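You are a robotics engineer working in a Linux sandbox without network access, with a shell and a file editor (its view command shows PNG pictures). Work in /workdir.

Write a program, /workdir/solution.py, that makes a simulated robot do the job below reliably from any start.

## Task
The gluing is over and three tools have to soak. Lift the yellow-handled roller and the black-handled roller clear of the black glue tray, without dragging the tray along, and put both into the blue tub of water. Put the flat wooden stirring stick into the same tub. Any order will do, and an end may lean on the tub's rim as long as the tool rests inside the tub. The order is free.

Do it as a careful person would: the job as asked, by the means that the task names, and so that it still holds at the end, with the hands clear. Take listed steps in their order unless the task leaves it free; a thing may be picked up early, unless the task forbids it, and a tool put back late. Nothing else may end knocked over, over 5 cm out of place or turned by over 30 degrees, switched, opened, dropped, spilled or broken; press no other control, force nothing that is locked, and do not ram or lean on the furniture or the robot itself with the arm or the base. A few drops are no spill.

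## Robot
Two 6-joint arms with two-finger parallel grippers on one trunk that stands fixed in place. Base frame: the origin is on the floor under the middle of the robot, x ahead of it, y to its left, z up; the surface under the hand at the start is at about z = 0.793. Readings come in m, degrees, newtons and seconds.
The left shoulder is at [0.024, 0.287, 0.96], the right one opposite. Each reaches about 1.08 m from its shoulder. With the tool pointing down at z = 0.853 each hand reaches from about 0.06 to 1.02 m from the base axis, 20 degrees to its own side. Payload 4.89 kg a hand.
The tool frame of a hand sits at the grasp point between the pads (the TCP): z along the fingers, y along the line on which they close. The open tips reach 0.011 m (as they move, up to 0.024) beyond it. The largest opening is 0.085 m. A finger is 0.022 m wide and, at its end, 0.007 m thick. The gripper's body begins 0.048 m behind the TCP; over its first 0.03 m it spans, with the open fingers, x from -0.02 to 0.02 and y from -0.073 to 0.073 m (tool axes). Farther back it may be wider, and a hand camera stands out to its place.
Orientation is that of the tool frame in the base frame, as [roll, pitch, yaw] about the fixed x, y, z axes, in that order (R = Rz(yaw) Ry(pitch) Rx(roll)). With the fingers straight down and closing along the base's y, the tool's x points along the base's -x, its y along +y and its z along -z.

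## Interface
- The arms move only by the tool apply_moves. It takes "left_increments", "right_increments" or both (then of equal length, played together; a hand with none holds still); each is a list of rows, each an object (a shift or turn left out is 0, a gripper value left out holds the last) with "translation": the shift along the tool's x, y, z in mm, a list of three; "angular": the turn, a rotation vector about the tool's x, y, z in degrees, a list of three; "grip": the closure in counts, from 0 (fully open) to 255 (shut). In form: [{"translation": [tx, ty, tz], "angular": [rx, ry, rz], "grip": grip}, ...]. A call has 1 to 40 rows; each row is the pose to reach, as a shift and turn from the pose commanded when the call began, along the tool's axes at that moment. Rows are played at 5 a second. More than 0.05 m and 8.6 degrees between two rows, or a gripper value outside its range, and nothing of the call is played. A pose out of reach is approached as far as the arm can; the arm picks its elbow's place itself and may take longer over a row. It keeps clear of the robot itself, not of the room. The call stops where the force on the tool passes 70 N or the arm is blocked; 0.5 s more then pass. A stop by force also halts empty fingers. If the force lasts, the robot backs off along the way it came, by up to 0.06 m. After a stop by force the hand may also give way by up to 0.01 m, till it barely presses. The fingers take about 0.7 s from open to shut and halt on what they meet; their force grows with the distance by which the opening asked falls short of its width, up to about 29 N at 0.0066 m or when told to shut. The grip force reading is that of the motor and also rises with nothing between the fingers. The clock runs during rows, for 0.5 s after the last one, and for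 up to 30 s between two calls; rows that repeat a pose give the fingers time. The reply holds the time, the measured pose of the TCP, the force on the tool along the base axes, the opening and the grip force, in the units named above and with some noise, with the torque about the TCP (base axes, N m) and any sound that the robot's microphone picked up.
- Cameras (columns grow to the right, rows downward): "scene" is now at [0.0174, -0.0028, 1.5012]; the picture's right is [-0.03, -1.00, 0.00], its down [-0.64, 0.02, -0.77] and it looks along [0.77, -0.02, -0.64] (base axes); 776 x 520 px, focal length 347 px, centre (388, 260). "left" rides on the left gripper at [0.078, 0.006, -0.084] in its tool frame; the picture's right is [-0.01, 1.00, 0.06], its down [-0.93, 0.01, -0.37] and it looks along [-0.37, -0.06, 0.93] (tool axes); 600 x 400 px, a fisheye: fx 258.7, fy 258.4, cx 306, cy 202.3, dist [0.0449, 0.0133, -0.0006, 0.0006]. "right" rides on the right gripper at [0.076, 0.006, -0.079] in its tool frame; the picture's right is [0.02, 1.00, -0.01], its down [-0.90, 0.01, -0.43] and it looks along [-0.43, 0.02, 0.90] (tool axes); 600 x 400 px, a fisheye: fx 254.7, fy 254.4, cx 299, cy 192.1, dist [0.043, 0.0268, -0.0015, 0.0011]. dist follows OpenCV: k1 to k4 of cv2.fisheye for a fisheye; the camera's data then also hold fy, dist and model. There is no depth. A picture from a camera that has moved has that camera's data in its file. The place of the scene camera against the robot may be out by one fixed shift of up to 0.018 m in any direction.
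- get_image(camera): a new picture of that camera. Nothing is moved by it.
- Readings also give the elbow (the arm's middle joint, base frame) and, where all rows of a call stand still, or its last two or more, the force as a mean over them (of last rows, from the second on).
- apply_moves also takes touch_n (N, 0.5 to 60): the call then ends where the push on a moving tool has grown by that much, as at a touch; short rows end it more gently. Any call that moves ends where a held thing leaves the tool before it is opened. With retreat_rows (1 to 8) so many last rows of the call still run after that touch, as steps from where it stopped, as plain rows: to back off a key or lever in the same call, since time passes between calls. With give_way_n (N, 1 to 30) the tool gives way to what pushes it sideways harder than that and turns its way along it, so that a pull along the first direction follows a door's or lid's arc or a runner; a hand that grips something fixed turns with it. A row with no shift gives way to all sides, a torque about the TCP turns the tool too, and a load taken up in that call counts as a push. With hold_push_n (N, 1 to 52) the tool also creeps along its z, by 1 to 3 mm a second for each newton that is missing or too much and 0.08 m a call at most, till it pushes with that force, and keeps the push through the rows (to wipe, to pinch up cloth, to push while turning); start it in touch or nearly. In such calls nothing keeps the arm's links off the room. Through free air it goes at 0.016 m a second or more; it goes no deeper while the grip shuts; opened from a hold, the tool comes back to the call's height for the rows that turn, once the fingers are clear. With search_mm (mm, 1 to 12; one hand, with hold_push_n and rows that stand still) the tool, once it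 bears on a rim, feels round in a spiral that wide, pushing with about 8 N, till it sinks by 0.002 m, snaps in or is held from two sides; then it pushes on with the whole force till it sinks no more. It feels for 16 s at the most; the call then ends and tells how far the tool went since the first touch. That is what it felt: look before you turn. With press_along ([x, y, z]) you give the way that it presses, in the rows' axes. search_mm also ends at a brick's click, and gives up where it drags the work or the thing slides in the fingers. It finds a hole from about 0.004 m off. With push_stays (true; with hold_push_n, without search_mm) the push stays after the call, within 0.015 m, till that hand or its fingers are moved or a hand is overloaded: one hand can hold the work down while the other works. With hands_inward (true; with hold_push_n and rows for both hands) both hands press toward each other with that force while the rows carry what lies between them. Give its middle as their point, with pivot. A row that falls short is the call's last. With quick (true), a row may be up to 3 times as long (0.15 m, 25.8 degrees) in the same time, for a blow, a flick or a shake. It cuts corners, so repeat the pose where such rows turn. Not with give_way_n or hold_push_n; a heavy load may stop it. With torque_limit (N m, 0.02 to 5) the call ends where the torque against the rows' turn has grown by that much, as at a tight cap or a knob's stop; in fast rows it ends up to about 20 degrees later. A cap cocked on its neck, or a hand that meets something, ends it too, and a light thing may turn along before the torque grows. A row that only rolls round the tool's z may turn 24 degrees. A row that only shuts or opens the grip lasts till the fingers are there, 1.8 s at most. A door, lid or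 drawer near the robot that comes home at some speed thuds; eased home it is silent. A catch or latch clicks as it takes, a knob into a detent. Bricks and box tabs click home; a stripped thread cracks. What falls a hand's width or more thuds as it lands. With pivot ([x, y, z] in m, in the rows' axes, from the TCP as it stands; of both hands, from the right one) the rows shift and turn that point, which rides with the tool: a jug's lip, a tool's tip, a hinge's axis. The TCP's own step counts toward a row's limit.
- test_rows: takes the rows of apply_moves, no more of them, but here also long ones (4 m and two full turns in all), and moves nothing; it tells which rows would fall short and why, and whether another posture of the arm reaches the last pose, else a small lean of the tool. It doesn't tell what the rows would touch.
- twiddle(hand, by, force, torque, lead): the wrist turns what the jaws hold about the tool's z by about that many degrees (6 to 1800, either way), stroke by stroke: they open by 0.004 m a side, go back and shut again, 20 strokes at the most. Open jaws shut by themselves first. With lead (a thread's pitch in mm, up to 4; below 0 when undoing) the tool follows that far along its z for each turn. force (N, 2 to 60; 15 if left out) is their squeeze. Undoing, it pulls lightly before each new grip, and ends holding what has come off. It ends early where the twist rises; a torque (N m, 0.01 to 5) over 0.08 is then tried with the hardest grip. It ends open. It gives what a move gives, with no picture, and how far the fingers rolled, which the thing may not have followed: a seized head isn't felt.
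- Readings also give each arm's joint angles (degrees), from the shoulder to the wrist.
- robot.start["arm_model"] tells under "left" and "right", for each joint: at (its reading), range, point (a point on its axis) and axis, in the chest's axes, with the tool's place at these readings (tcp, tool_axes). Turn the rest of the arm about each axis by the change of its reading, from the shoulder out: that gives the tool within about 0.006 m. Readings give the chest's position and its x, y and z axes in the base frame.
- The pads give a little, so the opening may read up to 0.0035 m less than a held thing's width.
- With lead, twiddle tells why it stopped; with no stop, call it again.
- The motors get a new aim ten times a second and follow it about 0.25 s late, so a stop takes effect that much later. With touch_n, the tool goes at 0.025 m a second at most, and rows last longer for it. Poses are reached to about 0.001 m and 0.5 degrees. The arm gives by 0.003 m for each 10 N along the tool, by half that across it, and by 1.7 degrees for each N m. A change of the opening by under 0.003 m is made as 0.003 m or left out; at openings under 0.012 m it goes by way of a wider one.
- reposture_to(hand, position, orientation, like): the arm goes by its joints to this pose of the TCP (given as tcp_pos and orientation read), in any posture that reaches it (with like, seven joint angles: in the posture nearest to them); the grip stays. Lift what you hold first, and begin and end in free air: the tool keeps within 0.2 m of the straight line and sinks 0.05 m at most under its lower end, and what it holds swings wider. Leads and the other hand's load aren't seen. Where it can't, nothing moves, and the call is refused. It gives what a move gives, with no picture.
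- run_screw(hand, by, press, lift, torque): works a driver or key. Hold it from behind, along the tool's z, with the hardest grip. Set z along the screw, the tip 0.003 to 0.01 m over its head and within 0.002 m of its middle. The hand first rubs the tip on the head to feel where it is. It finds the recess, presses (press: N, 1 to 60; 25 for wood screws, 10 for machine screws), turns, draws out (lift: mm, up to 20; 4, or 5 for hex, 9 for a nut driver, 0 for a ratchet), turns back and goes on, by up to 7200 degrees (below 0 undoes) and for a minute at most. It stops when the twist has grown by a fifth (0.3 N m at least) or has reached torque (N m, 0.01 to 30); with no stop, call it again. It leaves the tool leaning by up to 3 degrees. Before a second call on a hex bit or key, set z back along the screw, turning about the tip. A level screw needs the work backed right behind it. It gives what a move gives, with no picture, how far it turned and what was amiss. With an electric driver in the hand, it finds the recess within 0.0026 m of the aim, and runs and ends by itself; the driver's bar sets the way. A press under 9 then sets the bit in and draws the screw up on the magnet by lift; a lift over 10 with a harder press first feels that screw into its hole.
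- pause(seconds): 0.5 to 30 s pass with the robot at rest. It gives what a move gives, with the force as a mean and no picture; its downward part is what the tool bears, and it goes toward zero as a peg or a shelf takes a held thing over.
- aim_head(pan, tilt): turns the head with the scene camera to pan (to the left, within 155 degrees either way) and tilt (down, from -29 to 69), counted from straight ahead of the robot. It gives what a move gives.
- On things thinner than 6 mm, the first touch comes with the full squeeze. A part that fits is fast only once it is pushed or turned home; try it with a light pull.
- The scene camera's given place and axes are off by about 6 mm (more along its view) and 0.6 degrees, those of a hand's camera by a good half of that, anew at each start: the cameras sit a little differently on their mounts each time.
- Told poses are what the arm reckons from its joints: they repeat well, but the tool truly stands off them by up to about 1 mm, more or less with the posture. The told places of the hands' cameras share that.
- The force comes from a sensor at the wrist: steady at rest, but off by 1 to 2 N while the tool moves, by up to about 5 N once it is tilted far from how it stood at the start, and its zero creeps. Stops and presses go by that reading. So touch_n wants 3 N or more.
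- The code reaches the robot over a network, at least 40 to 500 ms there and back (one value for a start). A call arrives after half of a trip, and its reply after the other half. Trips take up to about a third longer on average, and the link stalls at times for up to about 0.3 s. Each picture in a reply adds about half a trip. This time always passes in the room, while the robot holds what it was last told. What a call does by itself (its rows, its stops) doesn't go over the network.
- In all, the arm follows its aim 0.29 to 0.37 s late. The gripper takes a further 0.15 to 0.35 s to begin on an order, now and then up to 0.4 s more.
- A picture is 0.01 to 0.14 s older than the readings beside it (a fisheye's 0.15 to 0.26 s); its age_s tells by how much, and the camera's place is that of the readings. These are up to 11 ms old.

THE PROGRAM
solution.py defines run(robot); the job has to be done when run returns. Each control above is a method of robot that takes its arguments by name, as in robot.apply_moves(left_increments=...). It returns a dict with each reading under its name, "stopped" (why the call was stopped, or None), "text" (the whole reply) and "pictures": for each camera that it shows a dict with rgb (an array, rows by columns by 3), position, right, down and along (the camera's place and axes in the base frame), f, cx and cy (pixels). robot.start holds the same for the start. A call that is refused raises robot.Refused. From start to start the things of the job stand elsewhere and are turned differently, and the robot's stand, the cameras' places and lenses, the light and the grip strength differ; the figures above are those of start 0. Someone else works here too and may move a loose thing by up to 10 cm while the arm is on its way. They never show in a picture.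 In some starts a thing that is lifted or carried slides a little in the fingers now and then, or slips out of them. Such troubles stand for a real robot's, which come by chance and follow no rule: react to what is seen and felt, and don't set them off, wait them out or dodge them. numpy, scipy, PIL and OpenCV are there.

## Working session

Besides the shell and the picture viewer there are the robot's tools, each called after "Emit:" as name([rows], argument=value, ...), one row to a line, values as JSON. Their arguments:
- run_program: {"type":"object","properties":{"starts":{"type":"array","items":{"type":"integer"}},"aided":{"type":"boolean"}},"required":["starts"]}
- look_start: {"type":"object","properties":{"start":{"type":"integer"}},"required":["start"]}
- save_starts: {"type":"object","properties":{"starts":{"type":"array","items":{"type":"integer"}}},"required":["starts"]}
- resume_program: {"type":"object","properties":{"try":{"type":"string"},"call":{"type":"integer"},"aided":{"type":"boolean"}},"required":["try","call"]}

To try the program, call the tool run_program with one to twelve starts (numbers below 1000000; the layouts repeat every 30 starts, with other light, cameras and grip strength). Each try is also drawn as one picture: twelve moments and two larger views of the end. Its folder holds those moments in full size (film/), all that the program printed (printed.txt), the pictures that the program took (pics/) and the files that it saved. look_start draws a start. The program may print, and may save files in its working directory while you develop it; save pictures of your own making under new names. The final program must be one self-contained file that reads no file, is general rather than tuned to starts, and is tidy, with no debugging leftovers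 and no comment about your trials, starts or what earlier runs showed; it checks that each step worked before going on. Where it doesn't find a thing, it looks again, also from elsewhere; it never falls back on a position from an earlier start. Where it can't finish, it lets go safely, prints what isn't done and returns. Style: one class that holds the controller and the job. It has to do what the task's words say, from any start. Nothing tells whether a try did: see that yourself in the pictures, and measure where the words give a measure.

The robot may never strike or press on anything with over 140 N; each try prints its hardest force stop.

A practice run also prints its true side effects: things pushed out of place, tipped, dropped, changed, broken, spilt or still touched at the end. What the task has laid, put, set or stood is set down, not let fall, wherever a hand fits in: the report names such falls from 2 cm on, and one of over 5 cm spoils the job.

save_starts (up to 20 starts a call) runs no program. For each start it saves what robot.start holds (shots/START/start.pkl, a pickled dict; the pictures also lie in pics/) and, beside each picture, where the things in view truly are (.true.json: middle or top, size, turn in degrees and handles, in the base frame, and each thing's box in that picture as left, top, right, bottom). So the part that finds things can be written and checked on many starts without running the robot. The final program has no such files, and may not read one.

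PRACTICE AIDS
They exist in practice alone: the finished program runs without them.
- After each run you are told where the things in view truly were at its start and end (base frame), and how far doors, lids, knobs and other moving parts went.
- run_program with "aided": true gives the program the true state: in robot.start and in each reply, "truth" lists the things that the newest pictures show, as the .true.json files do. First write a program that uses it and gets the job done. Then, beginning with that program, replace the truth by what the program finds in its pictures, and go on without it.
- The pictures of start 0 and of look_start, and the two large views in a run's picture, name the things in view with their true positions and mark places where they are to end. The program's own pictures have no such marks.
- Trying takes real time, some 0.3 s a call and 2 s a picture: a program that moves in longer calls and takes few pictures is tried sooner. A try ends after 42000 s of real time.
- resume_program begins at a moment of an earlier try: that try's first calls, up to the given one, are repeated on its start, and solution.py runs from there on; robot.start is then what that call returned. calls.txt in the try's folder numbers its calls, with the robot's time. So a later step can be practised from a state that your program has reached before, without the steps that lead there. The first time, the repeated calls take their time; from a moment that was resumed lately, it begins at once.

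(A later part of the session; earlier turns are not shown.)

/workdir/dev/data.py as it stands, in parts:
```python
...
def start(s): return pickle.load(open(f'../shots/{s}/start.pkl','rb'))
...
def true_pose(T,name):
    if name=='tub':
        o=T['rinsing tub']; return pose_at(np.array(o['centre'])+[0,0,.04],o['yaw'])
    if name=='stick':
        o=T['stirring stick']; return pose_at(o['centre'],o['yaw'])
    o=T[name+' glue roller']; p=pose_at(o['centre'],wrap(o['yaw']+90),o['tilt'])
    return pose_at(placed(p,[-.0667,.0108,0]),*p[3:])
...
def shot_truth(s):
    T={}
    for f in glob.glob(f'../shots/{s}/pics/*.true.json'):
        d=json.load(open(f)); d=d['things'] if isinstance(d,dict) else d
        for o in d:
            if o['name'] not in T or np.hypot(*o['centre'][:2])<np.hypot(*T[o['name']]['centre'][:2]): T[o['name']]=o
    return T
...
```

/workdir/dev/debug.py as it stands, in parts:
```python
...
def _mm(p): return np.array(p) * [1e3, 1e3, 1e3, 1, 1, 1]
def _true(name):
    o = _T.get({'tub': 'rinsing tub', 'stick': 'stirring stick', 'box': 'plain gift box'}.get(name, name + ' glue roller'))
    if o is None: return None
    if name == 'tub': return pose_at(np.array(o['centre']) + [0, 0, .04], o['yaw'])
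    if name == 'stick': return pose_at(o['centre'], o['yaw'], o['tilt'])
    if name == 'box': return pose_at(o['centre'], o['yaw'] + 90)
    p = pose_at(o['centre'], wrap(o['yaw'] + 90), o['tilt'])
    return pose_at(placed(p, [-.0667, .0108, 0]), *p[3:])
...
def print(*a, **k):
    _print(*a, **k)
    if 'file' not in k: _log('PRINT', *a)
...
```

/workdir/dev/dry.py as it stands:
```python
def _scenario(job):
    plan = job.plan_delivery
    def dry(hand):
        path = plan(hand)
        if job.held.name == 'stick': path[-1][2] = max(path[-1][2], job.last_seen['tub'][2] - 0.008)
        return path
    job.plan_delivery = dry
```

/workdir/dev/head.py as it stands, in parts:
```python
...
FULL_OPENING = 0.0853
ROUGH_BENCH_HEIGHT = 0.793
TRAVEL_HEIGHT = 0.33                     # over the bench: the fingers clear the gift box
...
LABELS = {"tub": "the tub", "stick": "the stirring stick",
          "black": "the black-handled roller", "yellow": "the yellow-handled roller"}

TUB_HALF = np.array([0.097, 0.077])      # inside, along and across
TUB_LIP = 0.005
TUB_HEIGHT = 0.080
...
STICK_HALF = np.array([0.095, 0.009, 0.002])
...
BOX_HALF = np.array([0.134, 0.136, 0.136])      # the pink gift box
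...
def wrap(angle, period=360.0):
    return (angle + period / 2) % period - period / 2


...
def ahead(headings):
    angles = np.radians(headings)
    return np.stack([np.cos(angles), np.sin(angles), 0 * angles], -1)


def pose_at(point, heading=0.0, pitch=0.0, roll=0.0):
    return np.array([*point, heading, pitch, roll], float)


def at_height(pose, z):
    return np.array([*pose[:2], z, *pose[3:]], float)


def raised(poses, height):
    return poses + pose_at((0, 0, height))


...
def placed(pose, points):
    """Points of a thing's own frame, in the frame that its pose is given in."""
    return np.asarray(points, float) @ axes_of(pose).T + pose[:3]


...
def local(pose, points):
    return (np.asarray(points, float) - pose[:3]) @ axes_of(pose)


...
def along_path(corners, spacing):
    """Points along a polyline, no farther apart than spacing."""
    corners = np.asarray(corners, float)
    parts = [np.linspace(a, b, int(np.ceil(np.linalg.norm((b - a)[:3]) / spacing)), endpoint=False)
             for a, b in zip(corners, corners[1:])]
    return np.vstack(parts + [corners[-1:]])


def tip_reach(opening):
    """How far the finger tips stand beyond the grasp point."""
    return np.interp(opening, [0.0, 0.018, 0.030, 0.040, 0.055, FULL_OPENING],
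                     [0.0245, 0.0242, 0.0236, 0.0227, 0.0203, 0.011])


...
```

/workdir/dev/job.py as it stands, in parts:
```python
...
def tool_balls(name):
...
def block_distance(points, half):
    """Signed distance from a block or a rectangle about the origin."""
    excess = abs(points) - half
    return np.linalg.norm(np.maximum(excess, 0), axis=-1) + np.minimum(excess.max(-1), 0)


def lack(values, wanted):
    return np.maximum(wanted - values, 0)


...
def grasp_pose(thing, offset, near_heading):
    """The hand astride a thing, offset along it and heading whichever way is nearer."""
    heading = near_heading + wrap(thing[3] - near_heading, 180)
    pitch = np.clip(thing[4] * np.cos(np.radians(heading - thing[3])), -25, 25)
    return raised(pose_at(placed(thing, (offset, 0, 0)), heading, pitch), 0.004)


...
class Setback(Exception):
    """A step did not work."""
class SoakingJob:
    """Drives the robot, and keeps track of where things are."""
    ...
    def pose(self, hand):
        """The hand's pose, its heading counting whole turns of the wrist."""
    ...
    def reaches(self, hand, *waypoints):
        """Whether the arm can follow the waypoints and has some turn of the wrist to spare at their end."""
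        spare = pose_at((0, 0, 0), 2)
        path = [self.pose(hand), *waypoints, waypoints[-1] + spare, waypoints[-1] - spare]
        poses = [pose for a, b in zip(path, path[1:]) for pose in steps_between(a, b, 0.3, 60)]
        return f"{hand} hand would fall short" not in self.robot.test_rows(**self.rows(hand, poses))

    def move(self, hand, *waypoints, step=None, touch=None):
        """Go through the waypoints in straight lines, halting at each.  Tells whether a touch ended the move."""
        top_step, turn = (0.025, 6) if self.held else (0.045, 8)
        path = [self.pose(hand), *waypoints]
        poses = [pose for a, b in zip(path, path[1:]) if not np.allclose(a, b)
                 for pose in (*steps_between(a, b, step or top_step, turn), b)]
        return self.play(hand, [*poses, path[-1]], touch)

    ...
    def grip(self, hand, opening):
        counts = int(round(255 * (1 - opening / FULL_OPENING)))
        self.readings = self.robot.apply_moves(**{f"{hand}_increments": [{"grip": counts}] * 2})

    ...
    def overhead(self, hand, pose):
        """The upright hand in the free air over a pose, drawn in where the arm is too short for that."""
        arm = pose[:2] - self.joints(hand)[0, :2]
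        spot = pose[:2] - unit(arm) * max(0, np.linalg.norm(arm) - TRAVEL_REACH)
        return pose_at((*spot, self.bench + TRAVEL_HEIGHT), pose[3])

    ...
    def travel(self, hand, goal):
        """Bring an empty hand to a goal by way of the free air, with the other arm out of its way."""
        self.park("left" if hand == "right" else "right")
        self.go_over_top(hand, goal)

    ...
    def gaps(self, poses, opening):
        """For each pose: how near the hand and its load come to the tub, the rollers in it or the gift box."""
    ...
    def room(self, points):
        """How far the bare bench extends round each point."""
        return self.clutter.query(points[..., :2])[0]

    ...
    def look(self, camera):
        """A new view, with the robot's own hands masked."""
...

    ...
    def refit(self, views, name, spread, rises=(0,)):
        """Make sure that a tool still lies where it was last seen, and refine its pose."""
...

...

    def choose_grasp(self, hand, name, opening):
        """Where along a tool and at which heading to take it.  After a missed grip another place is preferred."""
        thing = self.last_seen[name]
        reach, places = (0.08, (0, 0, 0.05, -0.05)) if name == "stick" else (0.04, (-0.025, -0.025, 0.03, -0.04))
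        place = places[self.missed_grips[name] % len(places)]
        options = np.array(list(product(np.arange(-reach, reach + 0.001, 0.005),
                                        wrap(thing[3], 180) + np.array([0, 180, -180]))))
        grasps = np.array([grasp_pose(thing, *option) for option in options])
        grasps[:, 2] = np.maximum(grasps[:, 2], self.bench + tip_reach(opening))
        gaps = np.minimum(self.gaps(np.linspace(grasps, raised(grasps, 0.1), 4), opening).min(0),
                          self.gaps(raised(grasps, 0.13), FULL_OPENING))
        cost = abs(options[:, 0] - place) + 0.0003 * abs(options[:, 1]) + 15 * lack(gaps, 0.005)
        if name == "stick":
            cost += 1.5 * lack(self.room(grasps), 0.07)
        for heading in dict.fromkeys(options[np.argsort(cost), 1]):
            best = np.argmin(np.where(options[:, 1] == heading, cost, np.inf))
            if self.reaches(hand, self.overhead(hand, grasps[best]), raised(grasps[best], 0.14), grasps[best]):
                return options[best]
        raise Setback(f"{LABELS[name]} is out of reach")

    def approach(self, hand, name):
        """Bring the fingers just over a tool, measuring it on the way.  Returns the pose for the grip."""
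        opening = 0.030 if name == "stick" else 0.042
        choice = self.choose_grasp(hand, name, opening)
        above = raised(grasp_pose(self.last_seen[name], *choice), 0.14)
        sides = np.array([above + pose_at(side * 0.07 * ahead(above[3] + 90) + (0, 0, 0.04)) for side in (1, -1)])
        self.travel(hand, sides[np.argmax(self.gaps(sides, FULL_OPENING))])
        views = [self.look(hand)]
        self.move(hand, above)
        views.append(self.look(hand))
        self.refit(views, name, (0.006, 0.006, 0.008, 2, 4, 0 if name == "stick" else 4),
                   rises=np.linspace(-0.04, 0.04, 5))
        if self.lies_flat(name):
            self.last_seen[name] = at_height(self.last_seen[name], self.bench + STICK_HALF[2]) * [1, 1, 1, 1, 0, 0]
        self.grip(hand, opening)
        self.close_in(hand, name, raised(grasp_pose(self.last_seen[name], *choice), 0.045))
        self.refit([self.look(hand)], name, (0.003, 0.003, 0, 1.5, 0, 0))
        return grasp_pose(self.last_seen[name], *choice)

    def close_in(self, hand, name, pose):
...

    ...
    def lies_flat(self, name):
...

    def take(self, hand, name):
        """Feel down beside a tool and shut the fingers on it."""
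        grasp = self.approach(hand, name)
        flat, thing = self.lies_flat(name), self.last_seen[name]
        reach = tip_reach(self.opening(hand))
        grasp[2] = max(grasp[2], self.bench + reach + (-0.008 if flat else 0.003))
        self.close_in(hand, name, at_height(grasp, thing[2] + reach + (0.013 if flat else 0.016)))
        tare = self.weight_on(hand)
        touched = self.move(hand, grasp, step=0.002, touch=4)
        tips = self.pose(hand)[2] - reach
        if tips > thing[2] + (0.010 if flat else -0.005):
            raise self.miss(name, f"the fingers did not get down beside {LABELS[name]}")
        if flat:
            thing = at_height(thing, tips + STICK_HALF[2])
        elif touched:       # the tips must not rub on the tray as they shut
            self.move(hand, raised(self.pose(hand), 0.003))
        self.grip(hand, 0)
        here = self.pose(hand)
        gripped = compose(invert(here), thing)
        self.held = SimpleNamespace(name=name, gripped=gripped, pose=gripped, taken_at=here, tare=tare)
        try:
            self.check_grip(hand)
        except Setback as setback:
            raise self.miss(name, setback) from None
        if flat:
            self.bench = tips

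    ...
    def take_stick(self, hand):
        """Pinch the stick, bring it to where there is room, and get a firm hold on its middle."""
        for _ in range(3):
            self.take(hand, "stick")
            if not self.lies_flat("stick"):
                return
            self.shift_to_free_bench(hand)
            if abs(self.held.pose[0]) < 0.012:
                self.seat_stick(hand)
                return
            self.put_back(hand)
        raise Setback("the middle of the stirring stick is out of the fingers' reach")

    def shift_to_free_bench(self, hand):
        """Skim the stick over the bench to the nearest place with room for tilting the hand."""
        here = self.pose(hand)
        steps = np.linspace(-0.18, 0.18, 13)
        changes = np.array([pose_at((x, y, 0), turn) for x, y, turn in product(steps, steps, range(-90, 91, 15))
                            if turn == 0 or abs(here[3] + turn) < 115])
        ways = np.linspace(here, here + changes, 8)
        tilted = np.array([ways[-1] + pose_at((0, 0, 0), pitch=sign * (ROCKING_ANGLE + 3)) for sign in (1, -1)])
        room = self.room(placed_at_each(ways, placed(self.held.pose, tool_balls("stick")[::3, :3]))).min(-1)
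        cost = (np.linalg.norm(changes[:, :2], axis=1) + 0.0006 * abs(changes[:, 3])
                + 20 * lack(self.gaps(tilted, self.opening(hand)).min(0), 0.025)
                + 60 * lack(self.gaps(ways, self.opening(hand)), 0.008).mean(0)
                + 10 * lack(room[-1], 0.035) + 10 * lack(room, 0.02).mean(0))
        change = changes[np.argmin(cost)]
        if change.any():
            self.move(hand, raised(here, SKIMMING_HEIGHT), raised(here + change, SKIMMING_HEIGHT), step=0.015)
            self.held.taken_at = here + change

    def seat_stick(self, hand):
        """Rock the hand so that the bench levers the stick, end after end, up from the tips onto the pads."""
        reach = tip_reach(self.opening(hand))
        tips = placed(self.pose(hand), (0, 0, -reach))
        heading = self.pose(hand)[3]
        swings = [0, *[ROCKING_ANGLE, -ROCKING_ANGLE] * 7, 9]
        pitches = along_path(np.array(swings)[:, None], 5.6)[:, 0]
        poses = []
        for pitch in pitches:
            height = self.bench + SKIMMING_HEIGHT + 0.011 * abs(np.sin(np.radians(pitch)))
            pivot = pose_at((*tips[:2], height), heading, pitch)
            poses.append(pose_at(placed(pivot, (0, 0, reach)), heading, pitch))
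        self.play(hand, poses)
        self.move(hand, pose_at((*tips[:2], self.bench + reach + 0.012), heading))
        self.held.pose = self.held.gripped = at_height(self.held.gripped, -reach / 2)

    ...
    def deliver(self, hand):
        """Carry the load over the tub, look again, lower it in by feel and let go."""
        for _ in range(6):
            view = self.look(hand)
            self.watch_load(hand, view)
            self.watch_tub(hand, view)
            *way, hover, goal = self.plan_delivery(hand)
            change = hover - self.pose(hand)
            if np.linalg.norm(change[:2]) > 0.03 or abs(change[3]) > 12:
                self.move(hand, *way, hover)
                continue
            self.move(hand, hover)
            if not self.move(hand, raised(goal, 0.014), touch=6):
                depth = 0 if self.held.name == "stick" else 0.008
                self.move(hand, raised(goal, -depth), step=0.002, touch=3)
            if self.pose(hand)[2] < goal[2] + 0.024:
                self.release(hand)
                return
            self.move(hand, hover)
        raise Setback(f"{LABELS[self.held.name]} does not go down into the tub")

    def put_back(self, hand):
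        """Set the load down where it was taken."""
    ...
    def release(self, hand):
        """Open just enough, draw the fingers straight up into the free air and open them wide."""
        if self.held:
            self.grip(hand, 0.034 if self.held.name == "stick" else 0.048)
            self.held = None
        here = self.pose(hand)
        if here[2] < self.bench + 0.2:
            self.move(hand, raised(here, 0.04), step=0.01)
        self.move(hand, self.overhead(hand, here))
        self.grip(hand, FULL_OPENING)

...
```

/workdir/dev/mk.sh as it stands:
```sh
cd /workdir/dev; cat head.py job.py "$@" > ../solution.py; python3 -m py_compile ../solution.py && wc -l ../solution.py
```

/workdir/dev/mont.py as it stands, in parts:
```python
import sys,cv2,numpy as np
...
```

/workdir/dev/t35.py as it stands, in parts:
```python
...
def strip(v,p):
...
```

```bash
cd /workdir/dev; cat > t52.py <<'E'
from rec import *
from data import shot_truth
# observed moves
for lf in sorted(glob.glob('../runs/0[12]*/log.txt')):
    for l in open(lf):
        if 'refit stick NO' in l: print(re.sub(' +',' ',l.split('err')[1].strip())[:40],end=' ')
print()
R=np.random.default_rng(0); tot=[]
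for k in range(20):
    T={}
    for s in (k,k+60,k+90,k+120):
        try: T.update(shot_truth(s))
        except Exception: pass
    j=SoakingJob(SimpleNamespace(start={})); tub=j.last_seen['tub']=true_pose(T,'tub'); j.bench=tub[2]-.08
    o=T.get('plain gift box'); j.box=o and pose_at(o['centre'],o['yaw']+90); st=true_pose(T,'stick')
    def best(t):
        op=np.array(list(product(np.arange(-.08,.081,.02),wrap(t[3],180)+np.array([0,180,-180])))); op=op[abs(op[:,1])<165]
        g=np.array([grasp_pose(t,*o) for o in op]); g[:,2]=j.bench+.0236
        return np.minimum(j.gaps(np.linspace(g,raised(g,.1),4),.03).min(0),j.gaps(raised(g,.13),FULL_OPENING)).max()
    G=[]
    while len(G)<150:
        t=st+pose_at(R.uniform(.05,.1)*ahead(R.uniform(0,360)),R.uniform(-10,10)); P=placed(t,tool_balls('stick')[:,:3])
        if block_distance(local(tub,P)[:,:2],TUB_HALF).min()<.015 or (o and block_distance(local(j.box,P),BOX_HALF).min()<.012): continue
        G.append(best(t))
    G=np.array(G); tot.append([(G<x).mean() for x in (0,-.008,-.016)]); print(k,'box' if o else '-','%.0f'%(best(st)*1e3),np.round(np.array(tot[-1])*100),end=' | ')
print(np.mean(tot,0)*100)
E
python3 t52.py
```

```text
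[ 21.9 -75.4 -1.2 1.1 0. ] [256.3 604.7 -1.2 -26.6 1.9] [157. 693.1 -19.5 57.3 2. ] [255.4 603.8 -5.9 -26. 0.2] [152. 687.6 -11.5 63. 1.7] [262.1 581.5 37.9 -26.2 -1.5] [262.2 600.4 61.4 -25.7 2.4] [251.2 597.4 64. -27.2 6.4] [250.9 564.3 52.8 -24.2 2.5] [44.3 62.9 -1.7 -7. 0. ] [ 41.6 -58.5 -1.3 0.9 0. ] [-69.8 -63.6 -1. 6.6 0. ] [-120.9 325.6 -10.1 85.4 3.8] [-120.8 329.1 -8.8 85.2 2.2] [-120.7 324.7 -9.2 85.2 5.3] [-120.9 326.5 -18.3 85.1 1.3] [-121. 330.3 -11.3 85.6 -0.6] [-120.9 326.3 -18.5 85.3 1.4] [ 95.6 689.2 89.9 85.5 -2.7] [156.8 735. 34.4 84.8 6.3] [-15.9 -67. -1.3 -3.2 0. ] [13.8 80.8 -1.1 -1. 0. ] [49.6 -2.8 -2.5 0.9 0. ] [-50.1 -81.7 0.3 3.3 0. ] [ 42.2 -56.7 -1. -2.5 0. ] [-31.8 -87.2 0.1 -0.9 0. ] [ 12.3 -76.7 -1.5 -3.1 0. ] 
0 box 72 [5. 1. 0.] | 1 box 65 [3. 1. 0.] | 2 box 172 [0. 0. 0.] | 3 box 73 [6. 4. 3.] | 4 box 159 [0. 0. 0.] | 5 box 195 [0. 0. 0.] | 6 box 168 [0. 0. 0.] | 7 box 28 [18. 15. 10.] | 8 box 202 [0. 0. 0.] | 9 box 74 [0. 0. 0.] | 10 - 309 [0. 0. 0.] | 11 box 131 [0. 0. 0.] | 12 box 92 [0. 0. 0.] | 13 box 103 [0. 0. 0.] | 14 - 246 [0. 0. 0.] | 15 box 249 [0. 0. 0.] | 16 - 69 [0. 0. 0.] | 17 - 379 [0. 0. 0.] | 18 box 177 [0. 0. 0.] | 19 box 181 [0. 0. 0.] | [1.6 1.1 0.6]
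```

```bash
cd /workdir/dev && cp job.py job_026.py && python3 - <<'E'
s=open('job.py').read()
def rep(a,b):
    global s
    assert s.count(a)==1,(s.count(a),a)
    s=s.replace(a,b)
a=s.index("    def choose_grasp("); b=s.index("    def approach(")
s=s[:a]+'''    def possible_grasps(self, name):
        """Offsets along a tool paired with headings, the hand's pose for each pair, and the gap that it leaves."""
        thing, opening = self.last_seen[name], STRADDLE[name]
        reach = 0.08 if name == "stick" else 0.04
        options = np.array(list(product(np.arange(-reach, reach + 0.001, 0.005),
                                        wrap(thing[3], 180) + np.array([0, 180, -180]))))
        grasps = np.array([grasp_pose(thing, *option) for option in options])
        grasps[:, 2] = np.maximum(grasps[:, 2], self.bench + tip_reach(opening))
        gaps = np.minimum(self.gaps(np.linspace(grasps, raised(grasps, 0.1), 4), opening).min(0),
                          self.gaps(raised(grasps, 0.13), FULL_OPENING))
        return options, grasps, gaps

    def choose_grasp(self, hand, name):
        """Where along a tool and at which heading to take it.  After a missed grip another place is preferred."""
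        options, grasps, gaps = self.possible_grasps(name)
        places = (0, 0, 0.05, -0.05) if name == "stick" else (-0.025, -0.025, 0.03, -0.04)
        place = places[self.missed_grips[name] % len(places)]
        cost = abs(options[:, 0] - place) + 0.0003 * abs(options[:, 1]) + 15 * lack(gaps, 0.005)
        if name == "stick":
            cost += 1.5 * lack(self.room(grasps), 0.07)
        for heading in dict.fromkeys(options[np.argsort(cost), 1]):
            best = np.argmin(np.where(options[:, 1] == heading, cost, np.inf))
            grasp = grasps[best]
            if gaps[best] > -0.012 and self.reaches(hand, self.overhead(hand, grasp), raised(grasp, 0.14), grasp):
                return options[best]
        raise Setback(f"{LABELS[name]} is out of reach")

'''+s[b:]
rep('''        opening = 0.030 if name == "stick" else 0.042
        choice = self.choose_grasp(hand, name, opening)
''','''        choice = self.choose_grasp(hand, name)
''')
rep('''            self.last_seen[name] = at_height(self.last_seen[name], self.bench + STICK_HALF[2]) * [1, 1, 1, 1, 0, 0]
        self.grip(hand, opening)
''','''            self.last_seen[name] = self.stick_on_bench()
        self.grip(hand, STRADDLE[name])
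''')
rep('''    def take(self, hand, name):''','''    def stick_on_bench(self):
        x, y, _, heading, *_ = self.last_seen["stick"]
        return pose_at((x, y, self.bench + STICK_HALF[2]), heading)

    def take(self, hand, name):''')
rep('''        for _ in range(3):
            self.take(hand, "stick")
''','''        *_, gaps = self.possible_grasps("stick")
        if gaps.max() < 0 and self.lies_flat("stick"):
            self.draw_stick_out(hand)
        for _ in range(3):
            self.take(hand, "stick")
''')
rep('''    def shift_to_free_bench(self, hand):''','''    def draw_stick_out(self, hand):
        """Press on a hemmed-in stick with shut fingers that lean away from the obstacle, and slide it that way."""
        stick = self.last_seen["stick"] = self.stick_on_bench()
        ways = []
        for turn, lean in product((90, -90), (1, -1)):
            edge = pose_at(stick[:3], wrap(stick[3] + turn), lean * 22)
            press = pose_at(placed(edge, (-lean * FINGER_HALF_WIDTH, 0, tip_reach(0))), *edge[3:])
            end = press + pose_at(lean * 0.07 * ahead(edge[3]))
            ways.append([self.overhead(hand, end), raised(end, 0.1), press, end])
        ways = [way for way in ways if self.reaches(hand, *way)]
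        gaps = [self.gaps(along_path(way, 0.02), 0) for way in ways]
        if not any(gap.min() > -0.02 for gap in gaps):
            raise Setback("the stirring stick is hemmed in")
        _, lookout, press, end = ways[np.argmin([lack(gap, 0.02).mean() for gap in gaps])]
        self.travel(hand, lookout)
        self.refit([self.look(hand)], "stick", (0.006, 0.006, 0, 2, 0, 0))
        spot = press + pose_at((self.last_seen["stick"] - stick)[:3])
        self.grip(hand, 0)
        self.close_in(hand, "stick", raised(spot, 0.015))
        self.move(hand, raised(spot, -0.006), step=0.002, touch=4)
        bearing = raised(self.pose(hand), -0.0015)
        self.move(hand, bearing, bearing + end - press, step=0.005, touch=25)
        self.last_seen["stick"] += end - press
        self.move(hand, raised(self.pose(hand), 0.01))
        self.release(hand)

    def shift_to_free_bench(self, hand):''')
rep("SKIMMING_HEIGHT + 0.011 * abs(","SKIMMING_HEIGHT + FINGER_HALF_WIDTH * abs(")
rep('''        self.move(hand, raised(self.pose(hand), 0.01))
        self.release(hand)
''','''        self.release(hand)
''')
rep('''self.grip(hand, 0.034 if self.held.name == "stick" else 0.048)''','''self.grip(hand, STRADDLE[self.held.name] + 0.005)''')
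open('job.py','w').write(s)
s=open('head.py').read()
rep('''ROUGH_BENCH_HEIGHT = 0.793''','''FINGER_HALF_WIDTH = 0.011
ROUGH_BENCH_HEIGHT = 0.793''')
rep('''
TUB_HALF = np''','''STRADDLE = {"stick": 0.030, "black": 0.042, "yellow": 0.042}       # opening of the fingers round each tool

TUB_HALF = np''')
open('head.py','w').write(s)
E
cat > hem.py <<'E'
_dry = _scenario
def _scenario(job):
    _dry(job); take = job.take_stick
    def hemming(hand):
        job.take_stick = take
        job.take(hand, 'stick'); here = job.pose(hand); tub, box = job.last_seen['tub'], job.box
        rnd = np.random.default_rng(int(job.robot.start['pictures']['scene']['rgb'].sum()))
        if np.linalg.norm(here[:2] - tub[:2]) > .31:
            h = box[3]; wall = placed(box, (-BOX_HALF[0], np.clip(local(box, here[:3])[1], -.05, .05), 0))
        else:
            k = max(range(4), key=lambda k: ahead(tub[3] + 90 * k) @ (tub - here)[:3]); h = wrap(tub[3] + 90 * k); wall = tub[:3] - ahead(h) * (TUB_HALF[k % 2] + .005)
        at = wall - .095 * ahead(h); at[2] = job.bench + .002
        goal = pose_at((*at[:2], here[2]), here[3] + wrap(h + 90 - here[3], 180))
        job.move(hand, raised(here, .005), raised(goal, .005), step=.015); job.held.taken_at = goal; job.put_back(hand)
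        edge = pose_at(at, h, -22); press = pose_at(placed(edge, (.011, 0, tip_reach(0))), *edge[3:]); push = pose_at(rnd.uniform(.05, .075) * ahead(h))
        job.travel(hand, raised(press, .05)); job.grip(hand, 0); job.move(hand, raised(press, -.006), step=.003, touch=4)
        b = raised(job.pose(hand), -.0015); job.move(hand, b, b + push, step=.005); job.move(hand, raised(b + push, .01), raised(b, .05), step=.01); job.release(hand)
        raise Setback('HEMMED %s' % _mm(push))
    job.take_stick = hemming
E
sh mk.sh debug.py dry.py hem.py
```

```text
1362 ../solution.py
```

Emit:
run_program(starts=[67,61,74,64,71,76], aided=true)

```text
start 67: the program ran to its end; ended at 394 s after 171 calls; force stops 0; side effects: none; picture: runs/027_start67/film.png
truly, at the start (base frame, m): yellow glue roller middle [0.798, 0.246, 0.86], turned -96.0 degrees; rinsing tub middle [0.524, 0.011, 0.847], turned -89.0 degrees; black glue roller middle [0.793, 0.328, 0.86], turned -88.0 degrees; stirring stick middle [0.629, -0.339, 0.809], turned -83.0 degrees; plain gift box middle [0.869, -0.261, 0.943], turned -94.0 degrees; orange squeegee middle [0.767, -0.019, 0.81], turned -101.0 degrees
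truly, at the end (base frame, m): yellow glue roller middle [0.496, -0.03, 0.875], turned -8.0 degrees; rinsing tub middle [0.524, 0.011, 0.847], turned -89.0 degrees; black glue roller middle [0.529, 0.048, 0.879], turned -179.0 degrees; stirring stick middle [0.519, 0.015, 0.841], turned -131.0 degrees; paper scrap middle [0.46, 0.627, 0.81], its own corners [[0.47, 0.638, 0.81], [0.445, 0.633, 0.81], [0.449, 0.616, 0.81], [0.474, 0.622, 0.81]], 100% lying open; spray bottle trigger middle [0.846, -0.72, 1.032], turned to -0.0 degrees (shut 0.0, open 20.0); cardboard glue board middle [0.717, 0.64, 0.811], turned -90.0 degrees; order card middle [0.729, -0.597, 0.807], turned -88.0 degrees; rubber stamp middle [0.74, -0.477, 0.846], turned -91.0 degrees; order card middle [0.727, -0.732, 0.807], turned -95.0 degrees; tool drawer middle [0.606, 0.559, 0.709], slid to 0.0 (shut 0.0, open 0.3)
truly, parts that move: tool drawer slides from 0 (shut) to 300 (open) mm: 0 at the start, 0 to 0 on the way, 0 at the end; spray bottle trigger turns from 0 (shut) to 20 (open) degrees: -0 at the start, -0 to -0 on the way, -0 at the end; ribbon drawer slides from 0 (shut) to 300 (open) mm: 0 at the start, 0 to 0 on the way, 0 at the end; stationery drawer slides from 0 (shut) to 300 (open) mm: 0 at the start, 0 to 0 on the way, 0 at the end; top drawer unit drawer slides from 0 (shut) to 455 (open) mm: 0 at the start, 0 to 0 on the way, 0 at the end; roller nap turns from 0 (shut) to 360 (open) degrees: -1.6 at the start, -1.6 to -1.6 on the way, -1.6 at the end; roller nap turns from 0 (shut) to 360 (open) degrees: -1.6 at the start, -1.6 to -1.6 on the way, -1.6 at the end; roller nap turns from 0 (shut) to 360 (open) degrees: -1 at the start, -1 to -1 on the way, -1 at the end
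Setback: HEMMED [71.1 -5.4 -0.   0.   0.   0. ].
All three tools are in the tub.

start 61: the program ran to its end; ended at 422 s after 164 calls; force stops 0; side effects: stirring stick was let fall 3 cm into its place; picture: runs/027_start61/film.png
truly, at the start (base frame, m): yellow glue roller middle [0.819, 0.263, 0.855], turned -84.0 degrees; rinsing tub middle [0.557, 0.142, 0.843], turned 86.0 degrees; black glue roller middle [0.81, 0.357, 0.855], turned -85.0 degrees; stirring stick middle [0.632, -0.327, 0.805], turned 117.0 degrees; plain gift box middle [0.877, -0.234, 0.939], turned -91.0 degrees; orange squeegee middle [0.745, 0.018, 0.806], turned -82.0 degrees
truly, at the end (base frame, m): yellow glue roller middle [0.528, 0.105, 0.87], turned -13.0 degrees; rinsing tub middle [0.557, 0.142, 0.843], turned 86.0 degrees; black glue roller middle [0.567, 0.179, 0.874], turned 176.0 degrees; stirring stick middle [0.554, 0.136, 0.836], turned 132.0 degrees; paper scrap middle [0.474, 0.663, 0.806], its own corners [[0.485, 0.674, 0.806], [0.46, 0.669, 0.806], [0.463, 0.652, 0.806], [0.488, 0.658, 0.806]], 100% lying open; spray bottle trigger middle [0.854, -0.686, 1.028], turned to -0.0 degrees (shut 0.0, open 20.0); cardboard glue board middle [0.731, 0.675, 0.807], turned -91.0 degrees; order card middle [0.737, -0.562, 0.803], turned -88.0 degrees; order card middle [0.735, -0.697, 0.803], turned -95.0 degrees; rubber stamp middle [0.749, -0.442, 0.842], turned -91.0 degrees
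truly, parts that move: tool drawer slides from 0 (shut) to 300 (open) mm: 0 at the start, 0 to 0 on the way, 0 at the end; spray bottle trigger turns from 0 (shut) to 20 (open) degrees: -0 at the start, -0 to -0 on the way, -0 at the end; stationery drawer slides from 0 (shut) to 300 (open) mm: 0 at the start, 0 to 0 on the way, 0 at the end; roller nap turns from 0 (shut) to 360 (open) degrees: -1.5 at the start, -12 to -1.5 on the way, -11.8 at the end; ribbon drawer slides from 0 (shut) to 300 (open) mm: 0 at the start, 0 to 0 on the way, 0 at the end; top drawer unit drawer slides from 0 (shut) to 455 (open) mm: 0 at the start, 0 to 0 on the way, 0 at the end; roller nap turns from 0 (shut) to 360 (open) degrees: -1.5 at the start, -1.5 to -1.5 on the way, -1.5 at the end; roller nap turns from 0 (shut) to 360 (open) degrees: -1.6 at the start, -1.6 to -1.6 on the way, -1.6 at the end
Setback: HEMMED [52.4 -0.6 -0.   0.   0.   0. ].
All three tools are in the tub.

start 74: the program ran to its end; ended at 385 s after 164 calls; force stops 0; side effects: stirring stick was let fall 3 cm into its place; picture: runs/027_start74/film.png
truly, at the start (base frame, m): yellow glue roller middle [0.791, 0.25, 0.853], turned -85.0 degrees; rinsing tub middle [0.553, 0.01, 0.84], turned -108.0 degrees; black glue roller middle [0.783, 0.343, 0.853], turned -85.0 degrees; stirring stick middle [0.649, -0.31, 0.802], turned 107.0 degrees
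truly, at the end (base frame, m): yellow glue roller middle [0.513, -0.019, 0.868], turned -25.0 degrees; rinsing tub middle [0.553, 0.01, 0.84], turned -108.0 degrees; black glue roller middle [0.57, 0.043, 0.871], turned 162.0 degrees; stirring stick middle [0.547, 0.006, 0.833], turned 116.0 degrees; paper scrap middle [0.41, 0.614, 0.803], its own corners [[0.42, 0.626, 0.803], [0.395, 0.618, 0.803], [0.401, 0.602, 0.803], [0.425, 0.61, 0.803]], 100% lying open; cardboard glue board middle [0.665, 0.654, 0.804], turned -84.0 degrees; tool drawer middle [0.563, 0.562, 0.702], slid to 0.0 (shut 0.0, open 0.3)
truly, parts that move: tool drawer slides from 0 (shut) to 300 (open) mm: 0 at the start, 0 to 0 on the way, 0 at the end; stationery drawer slides from 0 (shut) to 300 (open) mm: 0 at the start, 0 to 0 on the way, 0 at the end; ribbon drawer slides from 0 (shut) to 300 (open) mm: 0 at the start, 0 to 0 on the way, 0 at the end; top drawer unit drawer slides from 0 (shut) to 455 (open) mm: 0 at the start, 0 to 0 on the way, 0 at the end; spray bottle trigger turns from 0 (shut) to 20 (open) degrees: -0 at the start, -0 to -0 on the way, -0 at the end; roller nap turns from 0 (shut) to 360 (open) degrees: -1.5 at the start, -27.8 to -1.5 on the way, -1.5 at the end; roller nap turns from 0 (shut) to 360 (open) degrees: -1.6 at the start, -1.7 to -1.6 on the way, -1.7 at the end; roller nap turns from 0 (shut) to 360 (open) degrees: -1.5 at the start, -1.5 to -1.5 on the way, -1.5 at the end
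Setback: HEMMED [51.8 12.5  0.   0.   0.   0. ].
All three tools are in the tub.

start 64: the program ran to its end; ended at 403 s after 155 calls; force stops 0; side effects: stirring stick was let fall 3 cm into its place; picture: runs/027_start64/film.png
truly, at the start (base frame, m): yellow glue roller middle [0.826, 0.209, 0.853], turned -86.0 degrees; rinsing tub middle [0.546, -0.203, 0.84], turned -66.0 degrees; black glue roller middle [0.819, 0.303, 0.853], turned -86.0 degrees; stirring stick middle [0.494, -0.444, 0.802], turned 93.0 degrees; glue tray middle [0.919, 0.28, 0.823], turned -86.0 degrees; roller nap middle [0.938, 0.323, 0.849], turned to -1.6 degrees (shut 0.0, open 360.0); roller nap middle [0.945, 0.229, 0.849], turned to -1.5 degrees (shut 0.0, open 360.0); paper strip middle [0.894, 0.147, 0.801], its own corners [[0.729, 0.134, 0.801], [1.059, 0.134, 0.801], [1.059, 0.159, 0.801], [0.729, 0.159, 0.801]], 100% lying open; paper strip middle [0.894, 0.113, 0.801], its own corners [[0.729, 0.098, 0.801], [1.059, 0.102, 0.801], [1.059, 0.127, 0.801], [0.729, 0.123, 0.801]], 100% lying open; orange squeegee middle [0.744, -0.036, 0.803], turned -57.0 degrees; paper strip middle [0.895, 0.075, 0.801], its own corners [[0.73, 0.062, 0.801], [1.06, 0.062, 0.801], [1.06, 0.087, 0.801], [0.73, 0.087, 0.801]], 100% lying open
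truly, at the end (base frame, m): yellow glue roller middle [0.543, -0.25, 0.867], turned 14.0 degrees; rinsing tub middle [0.546, -0.203, 0.84], turned -66.0 degrees; black glue roller middle [0.537, -0.162, 0.873], turned -157.0 degrees; stirring stick middle [0.541, -0.205, 0.835], turned 75.0 degrees; paper scrap middle [0.48, 0.607, 0.804], its own corners [[0.491, 0.618, 0.804], [0.466, 0.612, 0.803], [0.47, 0.595, 0.803], [0.495, 0.601, 0.804]], 100% lying open; cardboard glue board middle [0.737, 0.624, 0.805], turned -90.0 degrees; spray bottle trigger middle [0.887, -0.734, 1.026], turned to -0.0 degrees (shut 0.0, open 20.0); order card middle [0.769, -0.613, 0.801], turned -87.0 degrees; rubber stamp middle [0.778, -0.493, 0.839], turned -90.0 degrees
truly, parts that move: roller nap turns from 0 (shut) to 360 (open) degrees: -1.6 at the start, -1.6 to -1.6 on the way, -1.6 at the end; roller nap turns from 0 (shut) to 360 (open) degrees: -1.5 at the start, -1.5 to -1.5 on the way, -1.5 at the end; spray bottle trigger turns from 0 (shut) to 20 (open) degrees: -0 at the start, -0 to -0 on the way, -0 at the end; stationery drawer slides from 0 (shut) to 300 (open) mm: 0 at the start, 0 to 0 on the way, 0 at the end; ribbon drawer slides from 0 (shut) to 300 (open) mm: 0 at the start, 0 to 0 on the way, 0 at the end; top drawer unit drawer slides from 0 (shut) to 455 (open) mm: 0 at the start, 0 to 0 on the way, 0 at the end; tool drawer slides from 0 (shut) to 300 (open) mm: 0 at the start, 0 to 0 on the way, 0 at the end; roller nap turns from 0 (shut) to 360 (open) degrees: -0.6 at the start, -0.6 to -0.6 on the way, -0.6 at the end
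Setback: the stirring stick is not where it was seen.
Setback: the stirring stick is not in the fingers.
All three tools are in the tub.

start 71: the program ran to its end; ended at 470 s after 177 calls; force stops 0; side effects: stirrer on the floor; stirrer was dropped, not set down; stirring stick was let fall 72 cm into its place; picture: runs/027_start71/film.png
truly, at the start (base frame, m): yellow glue roller middle [0.846, 0.215, 0.856], turned -83.0 degrees; rinsing tub middle [0.576, 0.155, 0.843], turned 56.0 degrees; black glue roller middle [0.835, 0.308, 0.856], turned -83.0 degrees; stirring stick middle [0.599, -0.146, 0.805], turned 32.0 degrees; paper scrap middle [0.49, 0.599, 0.806], its own corners [[0.5, 0.611, 0.806], [0.476, 0.604, 0.806], [0.48, 0.588, 0.806], [0.505, 0.594, 0.806]], 100% lying open
truly, at the end (base frame, m): yellow glue roller middle [0.529, 0.141, 0.871], turned -39.0 degrees; rinsing tub middle [0.576, 0.155, 0.843], turned 56.0 degrees; black glue roller middle [0.602, 0.181, 0.874], turned 146.0 degrees; stirring stick middle [0.238, 0.062, 0.046], turned 17.0 degrees; paper scrap middle [0.49, 0.599, 0.806], its own corners [[0.5, 0.611, 0.806], [0.476, 0.604, 0.806], [0.48, 0.588, 0.806], [0.505, 0.594, 0.806]], 100% lying open; cardboard glue board middle [0.747, 0.619, 0.807], turned -89.0 degrees
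truly, parts that move: stationery drawer slides from 0 (shut) to 300 (open) mm: 0 at the start, 0 to 0 on the way, 0 at the end; roller nap turns from 0 (shut) to 360 (open) degrees: -1.5 at the start, -1.6 to -1.5 on the way, -1.5 at the end; roller nap turns from 0 (shut) to 360 (open) degrees: -1.6 at the start, -1.6 to -1.6 on the way, -1.6 at the end; ribbon drawer slides from 0 (shut) to 300 (open) mm: 0 at the start, 0 to 0 on the way, 0 at the end; roller nap turns from 0 (shut) to 360 (open) degrees: -1.5 at the start, -19.1 to 6.6 on the way, 6.6 at the end; tool drawer slides from 0 (shut) to 300 (open) mm: 0 at the start, 0 to 0 on the way, 0 at the end; spray bottle trigger turns from 0 (shut) to 20 (open) degrees: -0 at the start, -0 to -0 on the way, -0 at the end; roller nap turns from 0 (shut) to 360 (open) degrees: -1.1 at the start, -1.1 to -1.1 on the way, -1.1 at the end
Setback: HEMMED [32.3 46.8  0.   0.   0.   0. ].
Could not find the stirring stick.
Could not find the stirring stick.
Not done, not seen in the tub: the stirring stick.

start 76: the program ran to its end; ended at 369 s after 154 calls; force stops 0; side effects: stirring stick was let fall 3 cm into its place; picture: runs/027_start76/film.png
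truly, at the start (base frame, m): yellow glue roller middle [0.862, 0.159, 0.856], turned -93.0 degrees; rinsing tub middle [0.642, -0.074, 0.843], turned 177.0 degrees; black glue roller middle [0.867, 0.253, 0.856], turned -93.0 degrees; stirring stick middle [0.657, -0.248, 0.805], turned 149.0 degrees; paper scrap middle [0.537, 0.561, 0.807], its own corners [[0.548, 0.571, 0.807], [0.523, 0.567, 0.806], [0.526, 0.55, 0.806], [0.551, 0.555, 0.807]], 100% lying open
truly, at the end (base frame, m): yellow glue roller middle [0.678, -0.108, 0.872], turned 84.0 degrees; rinsing tub middle [0.642, -0.074, 0.843], turned 177.0 degrees; black glue roller middle [0.606, -0.066, 0.875], turned -93.0 degrees; stirring stick middle [0.64, -0.077, 0.838], turned 140.0 degrees; paper scrap middle [0.537, 0.561, 0.807], its own corners [[0.548, 0.571, 0.807], [0.523, 0.567, 0.806], [0.526, 0.55, 0.806], [0.551, 0.555, 0.807]], 100% lying open; rubber stamp middle [0.773, -0.554, 0.842], turned -93.0 degrees; order card middle [0.757, -0.673, 0.804], turned -90.0 degrees; spray bottle trigger middle [0.869, -0.801, 1.029], turned to -0.0 degrees (shut 0.0, open 20.0)
truly, parts that move: spray bottle trigger turns from 0 (shut) to 20 (open) degrees: -0 at the start, -0 to -0 on the way, -0 at the end; ribbon drawer slides from 0 (shut) to 300 (open) mm: 0 at the start, 0 to 0 on the way, 0 at the end; stationery drawer slides from 0 (shut) to 300 (open) mm: 0 at the start, 0 to 0 on the way, 0 at the end; roller nap turns from 0 (shut) to 360 (open) degrees: -1.5 at the start, -1.5 to 6 on the way, 6 at the end; roller nap turns from 0 (shut) to 360 (open) degrees: -1.6 at the start, -1.6 to -0.9 on the way, -0.9 at the end; roller nap turns from 0 (shut) to 360 (open) degrees: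 -1.5 at the start, -1.5 to -1.5 on the way, -1.5 at the end; tool drawer slides from 0 (shut) to 300 (open) mm: 0 at the start, 0 to 0 on the way, 0 at the end; roller nap turns from 0 (shut) to 360 (open) degrees: -0.6 at the start, -0.6 to -0.6 on the way, -0.6 at the end
Setback: HEMMED [ 2.5 56.1  0.   0.   0.   0. ].
All three tools are in the tub.
```

```bash
cd /workdir; ls; ls runs | tail -20; cat dev/mk.sh; wc -l dev/head.py dev/job.py; cat dev/hem.py
```

```text
__pycache__
dev
pics
runs
shots
solution.py
start0
025_start127
025_start128
025_start129
025_start131
025_start134
025_start136
025_start18
025_start48
026_start132
026_start135
026_start137
026_start18
026_start48
026_start78
027_start61
027_start64
027_start67
027_start71
027_start74
027_start76
cd /workdir/dev; cat head.py job.py "$@" > ../solution.py; python3 -m py_compile ../solution.py && wc -l ../solution.py
  573 dev/head.py
  705 dev/job.py
 1278 total
_dry = _scenario
def _scenario(job):
    _dry(job); take = job.take_stick
    def hemming(hand):
        job.take_stick = take
        job.take(hand, 'stick'); here = job.pose(hand); tub, box = job.last_seen['tub'], job.box
        rnd = np.random.default_rng(int(job.robot.start['pictures']['scene']['rgb'].sum()))
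        if np.linalg.norm(here[:2] - tub[:2]) > .31:
            h = box[3]; wall = placed(box, (-BOX_HALF[0], np.clip(local(box, here[:3])[1], -.05, .05), 0))
        else:
            k = max(range(4), key=lambda k: ahead(tub[3] + 90 * k) @ (tub - here)[:3]); h = wrap(tub[3] + 90 * k); wall = tub[:3] - ahead(h) * (TUB_HALF[k % 2] + .005)
        at = wall - .095 * ahead(h); at[2] = job.bench + .002
        goal = pose_at((*at[:2], here[2]), here[3] + wrap(h + 90 - here[3], 180))
        job.move(hand, raised(here, .005), raised(goal, .005), step=.015); job.held.taken_at = goal; job.put_back(hand)
        edge = pose_at(at, h, -22); press = pose_at(placed(edge, (.011, 0, tip_reach(0))), *edge[3:]); push = pose_at(rnd.uniform(.05, .075) * ahead(h))
        job.travel(hand, raised(press, .05)); job.grip(hand, 0); job.move(hand, raised(press, -.006), step=.003, touch=4)
        b = raised(job.pose(hand), -.0015); job.move(hand, b, b + push, step=.005); job.move(hand, raised(b + push, .01), raised(b, .05), step=.01); job.release(hand)
        raise Setback('HEMMED %s' % _mm(push))
    job.take_stick = hemming
```

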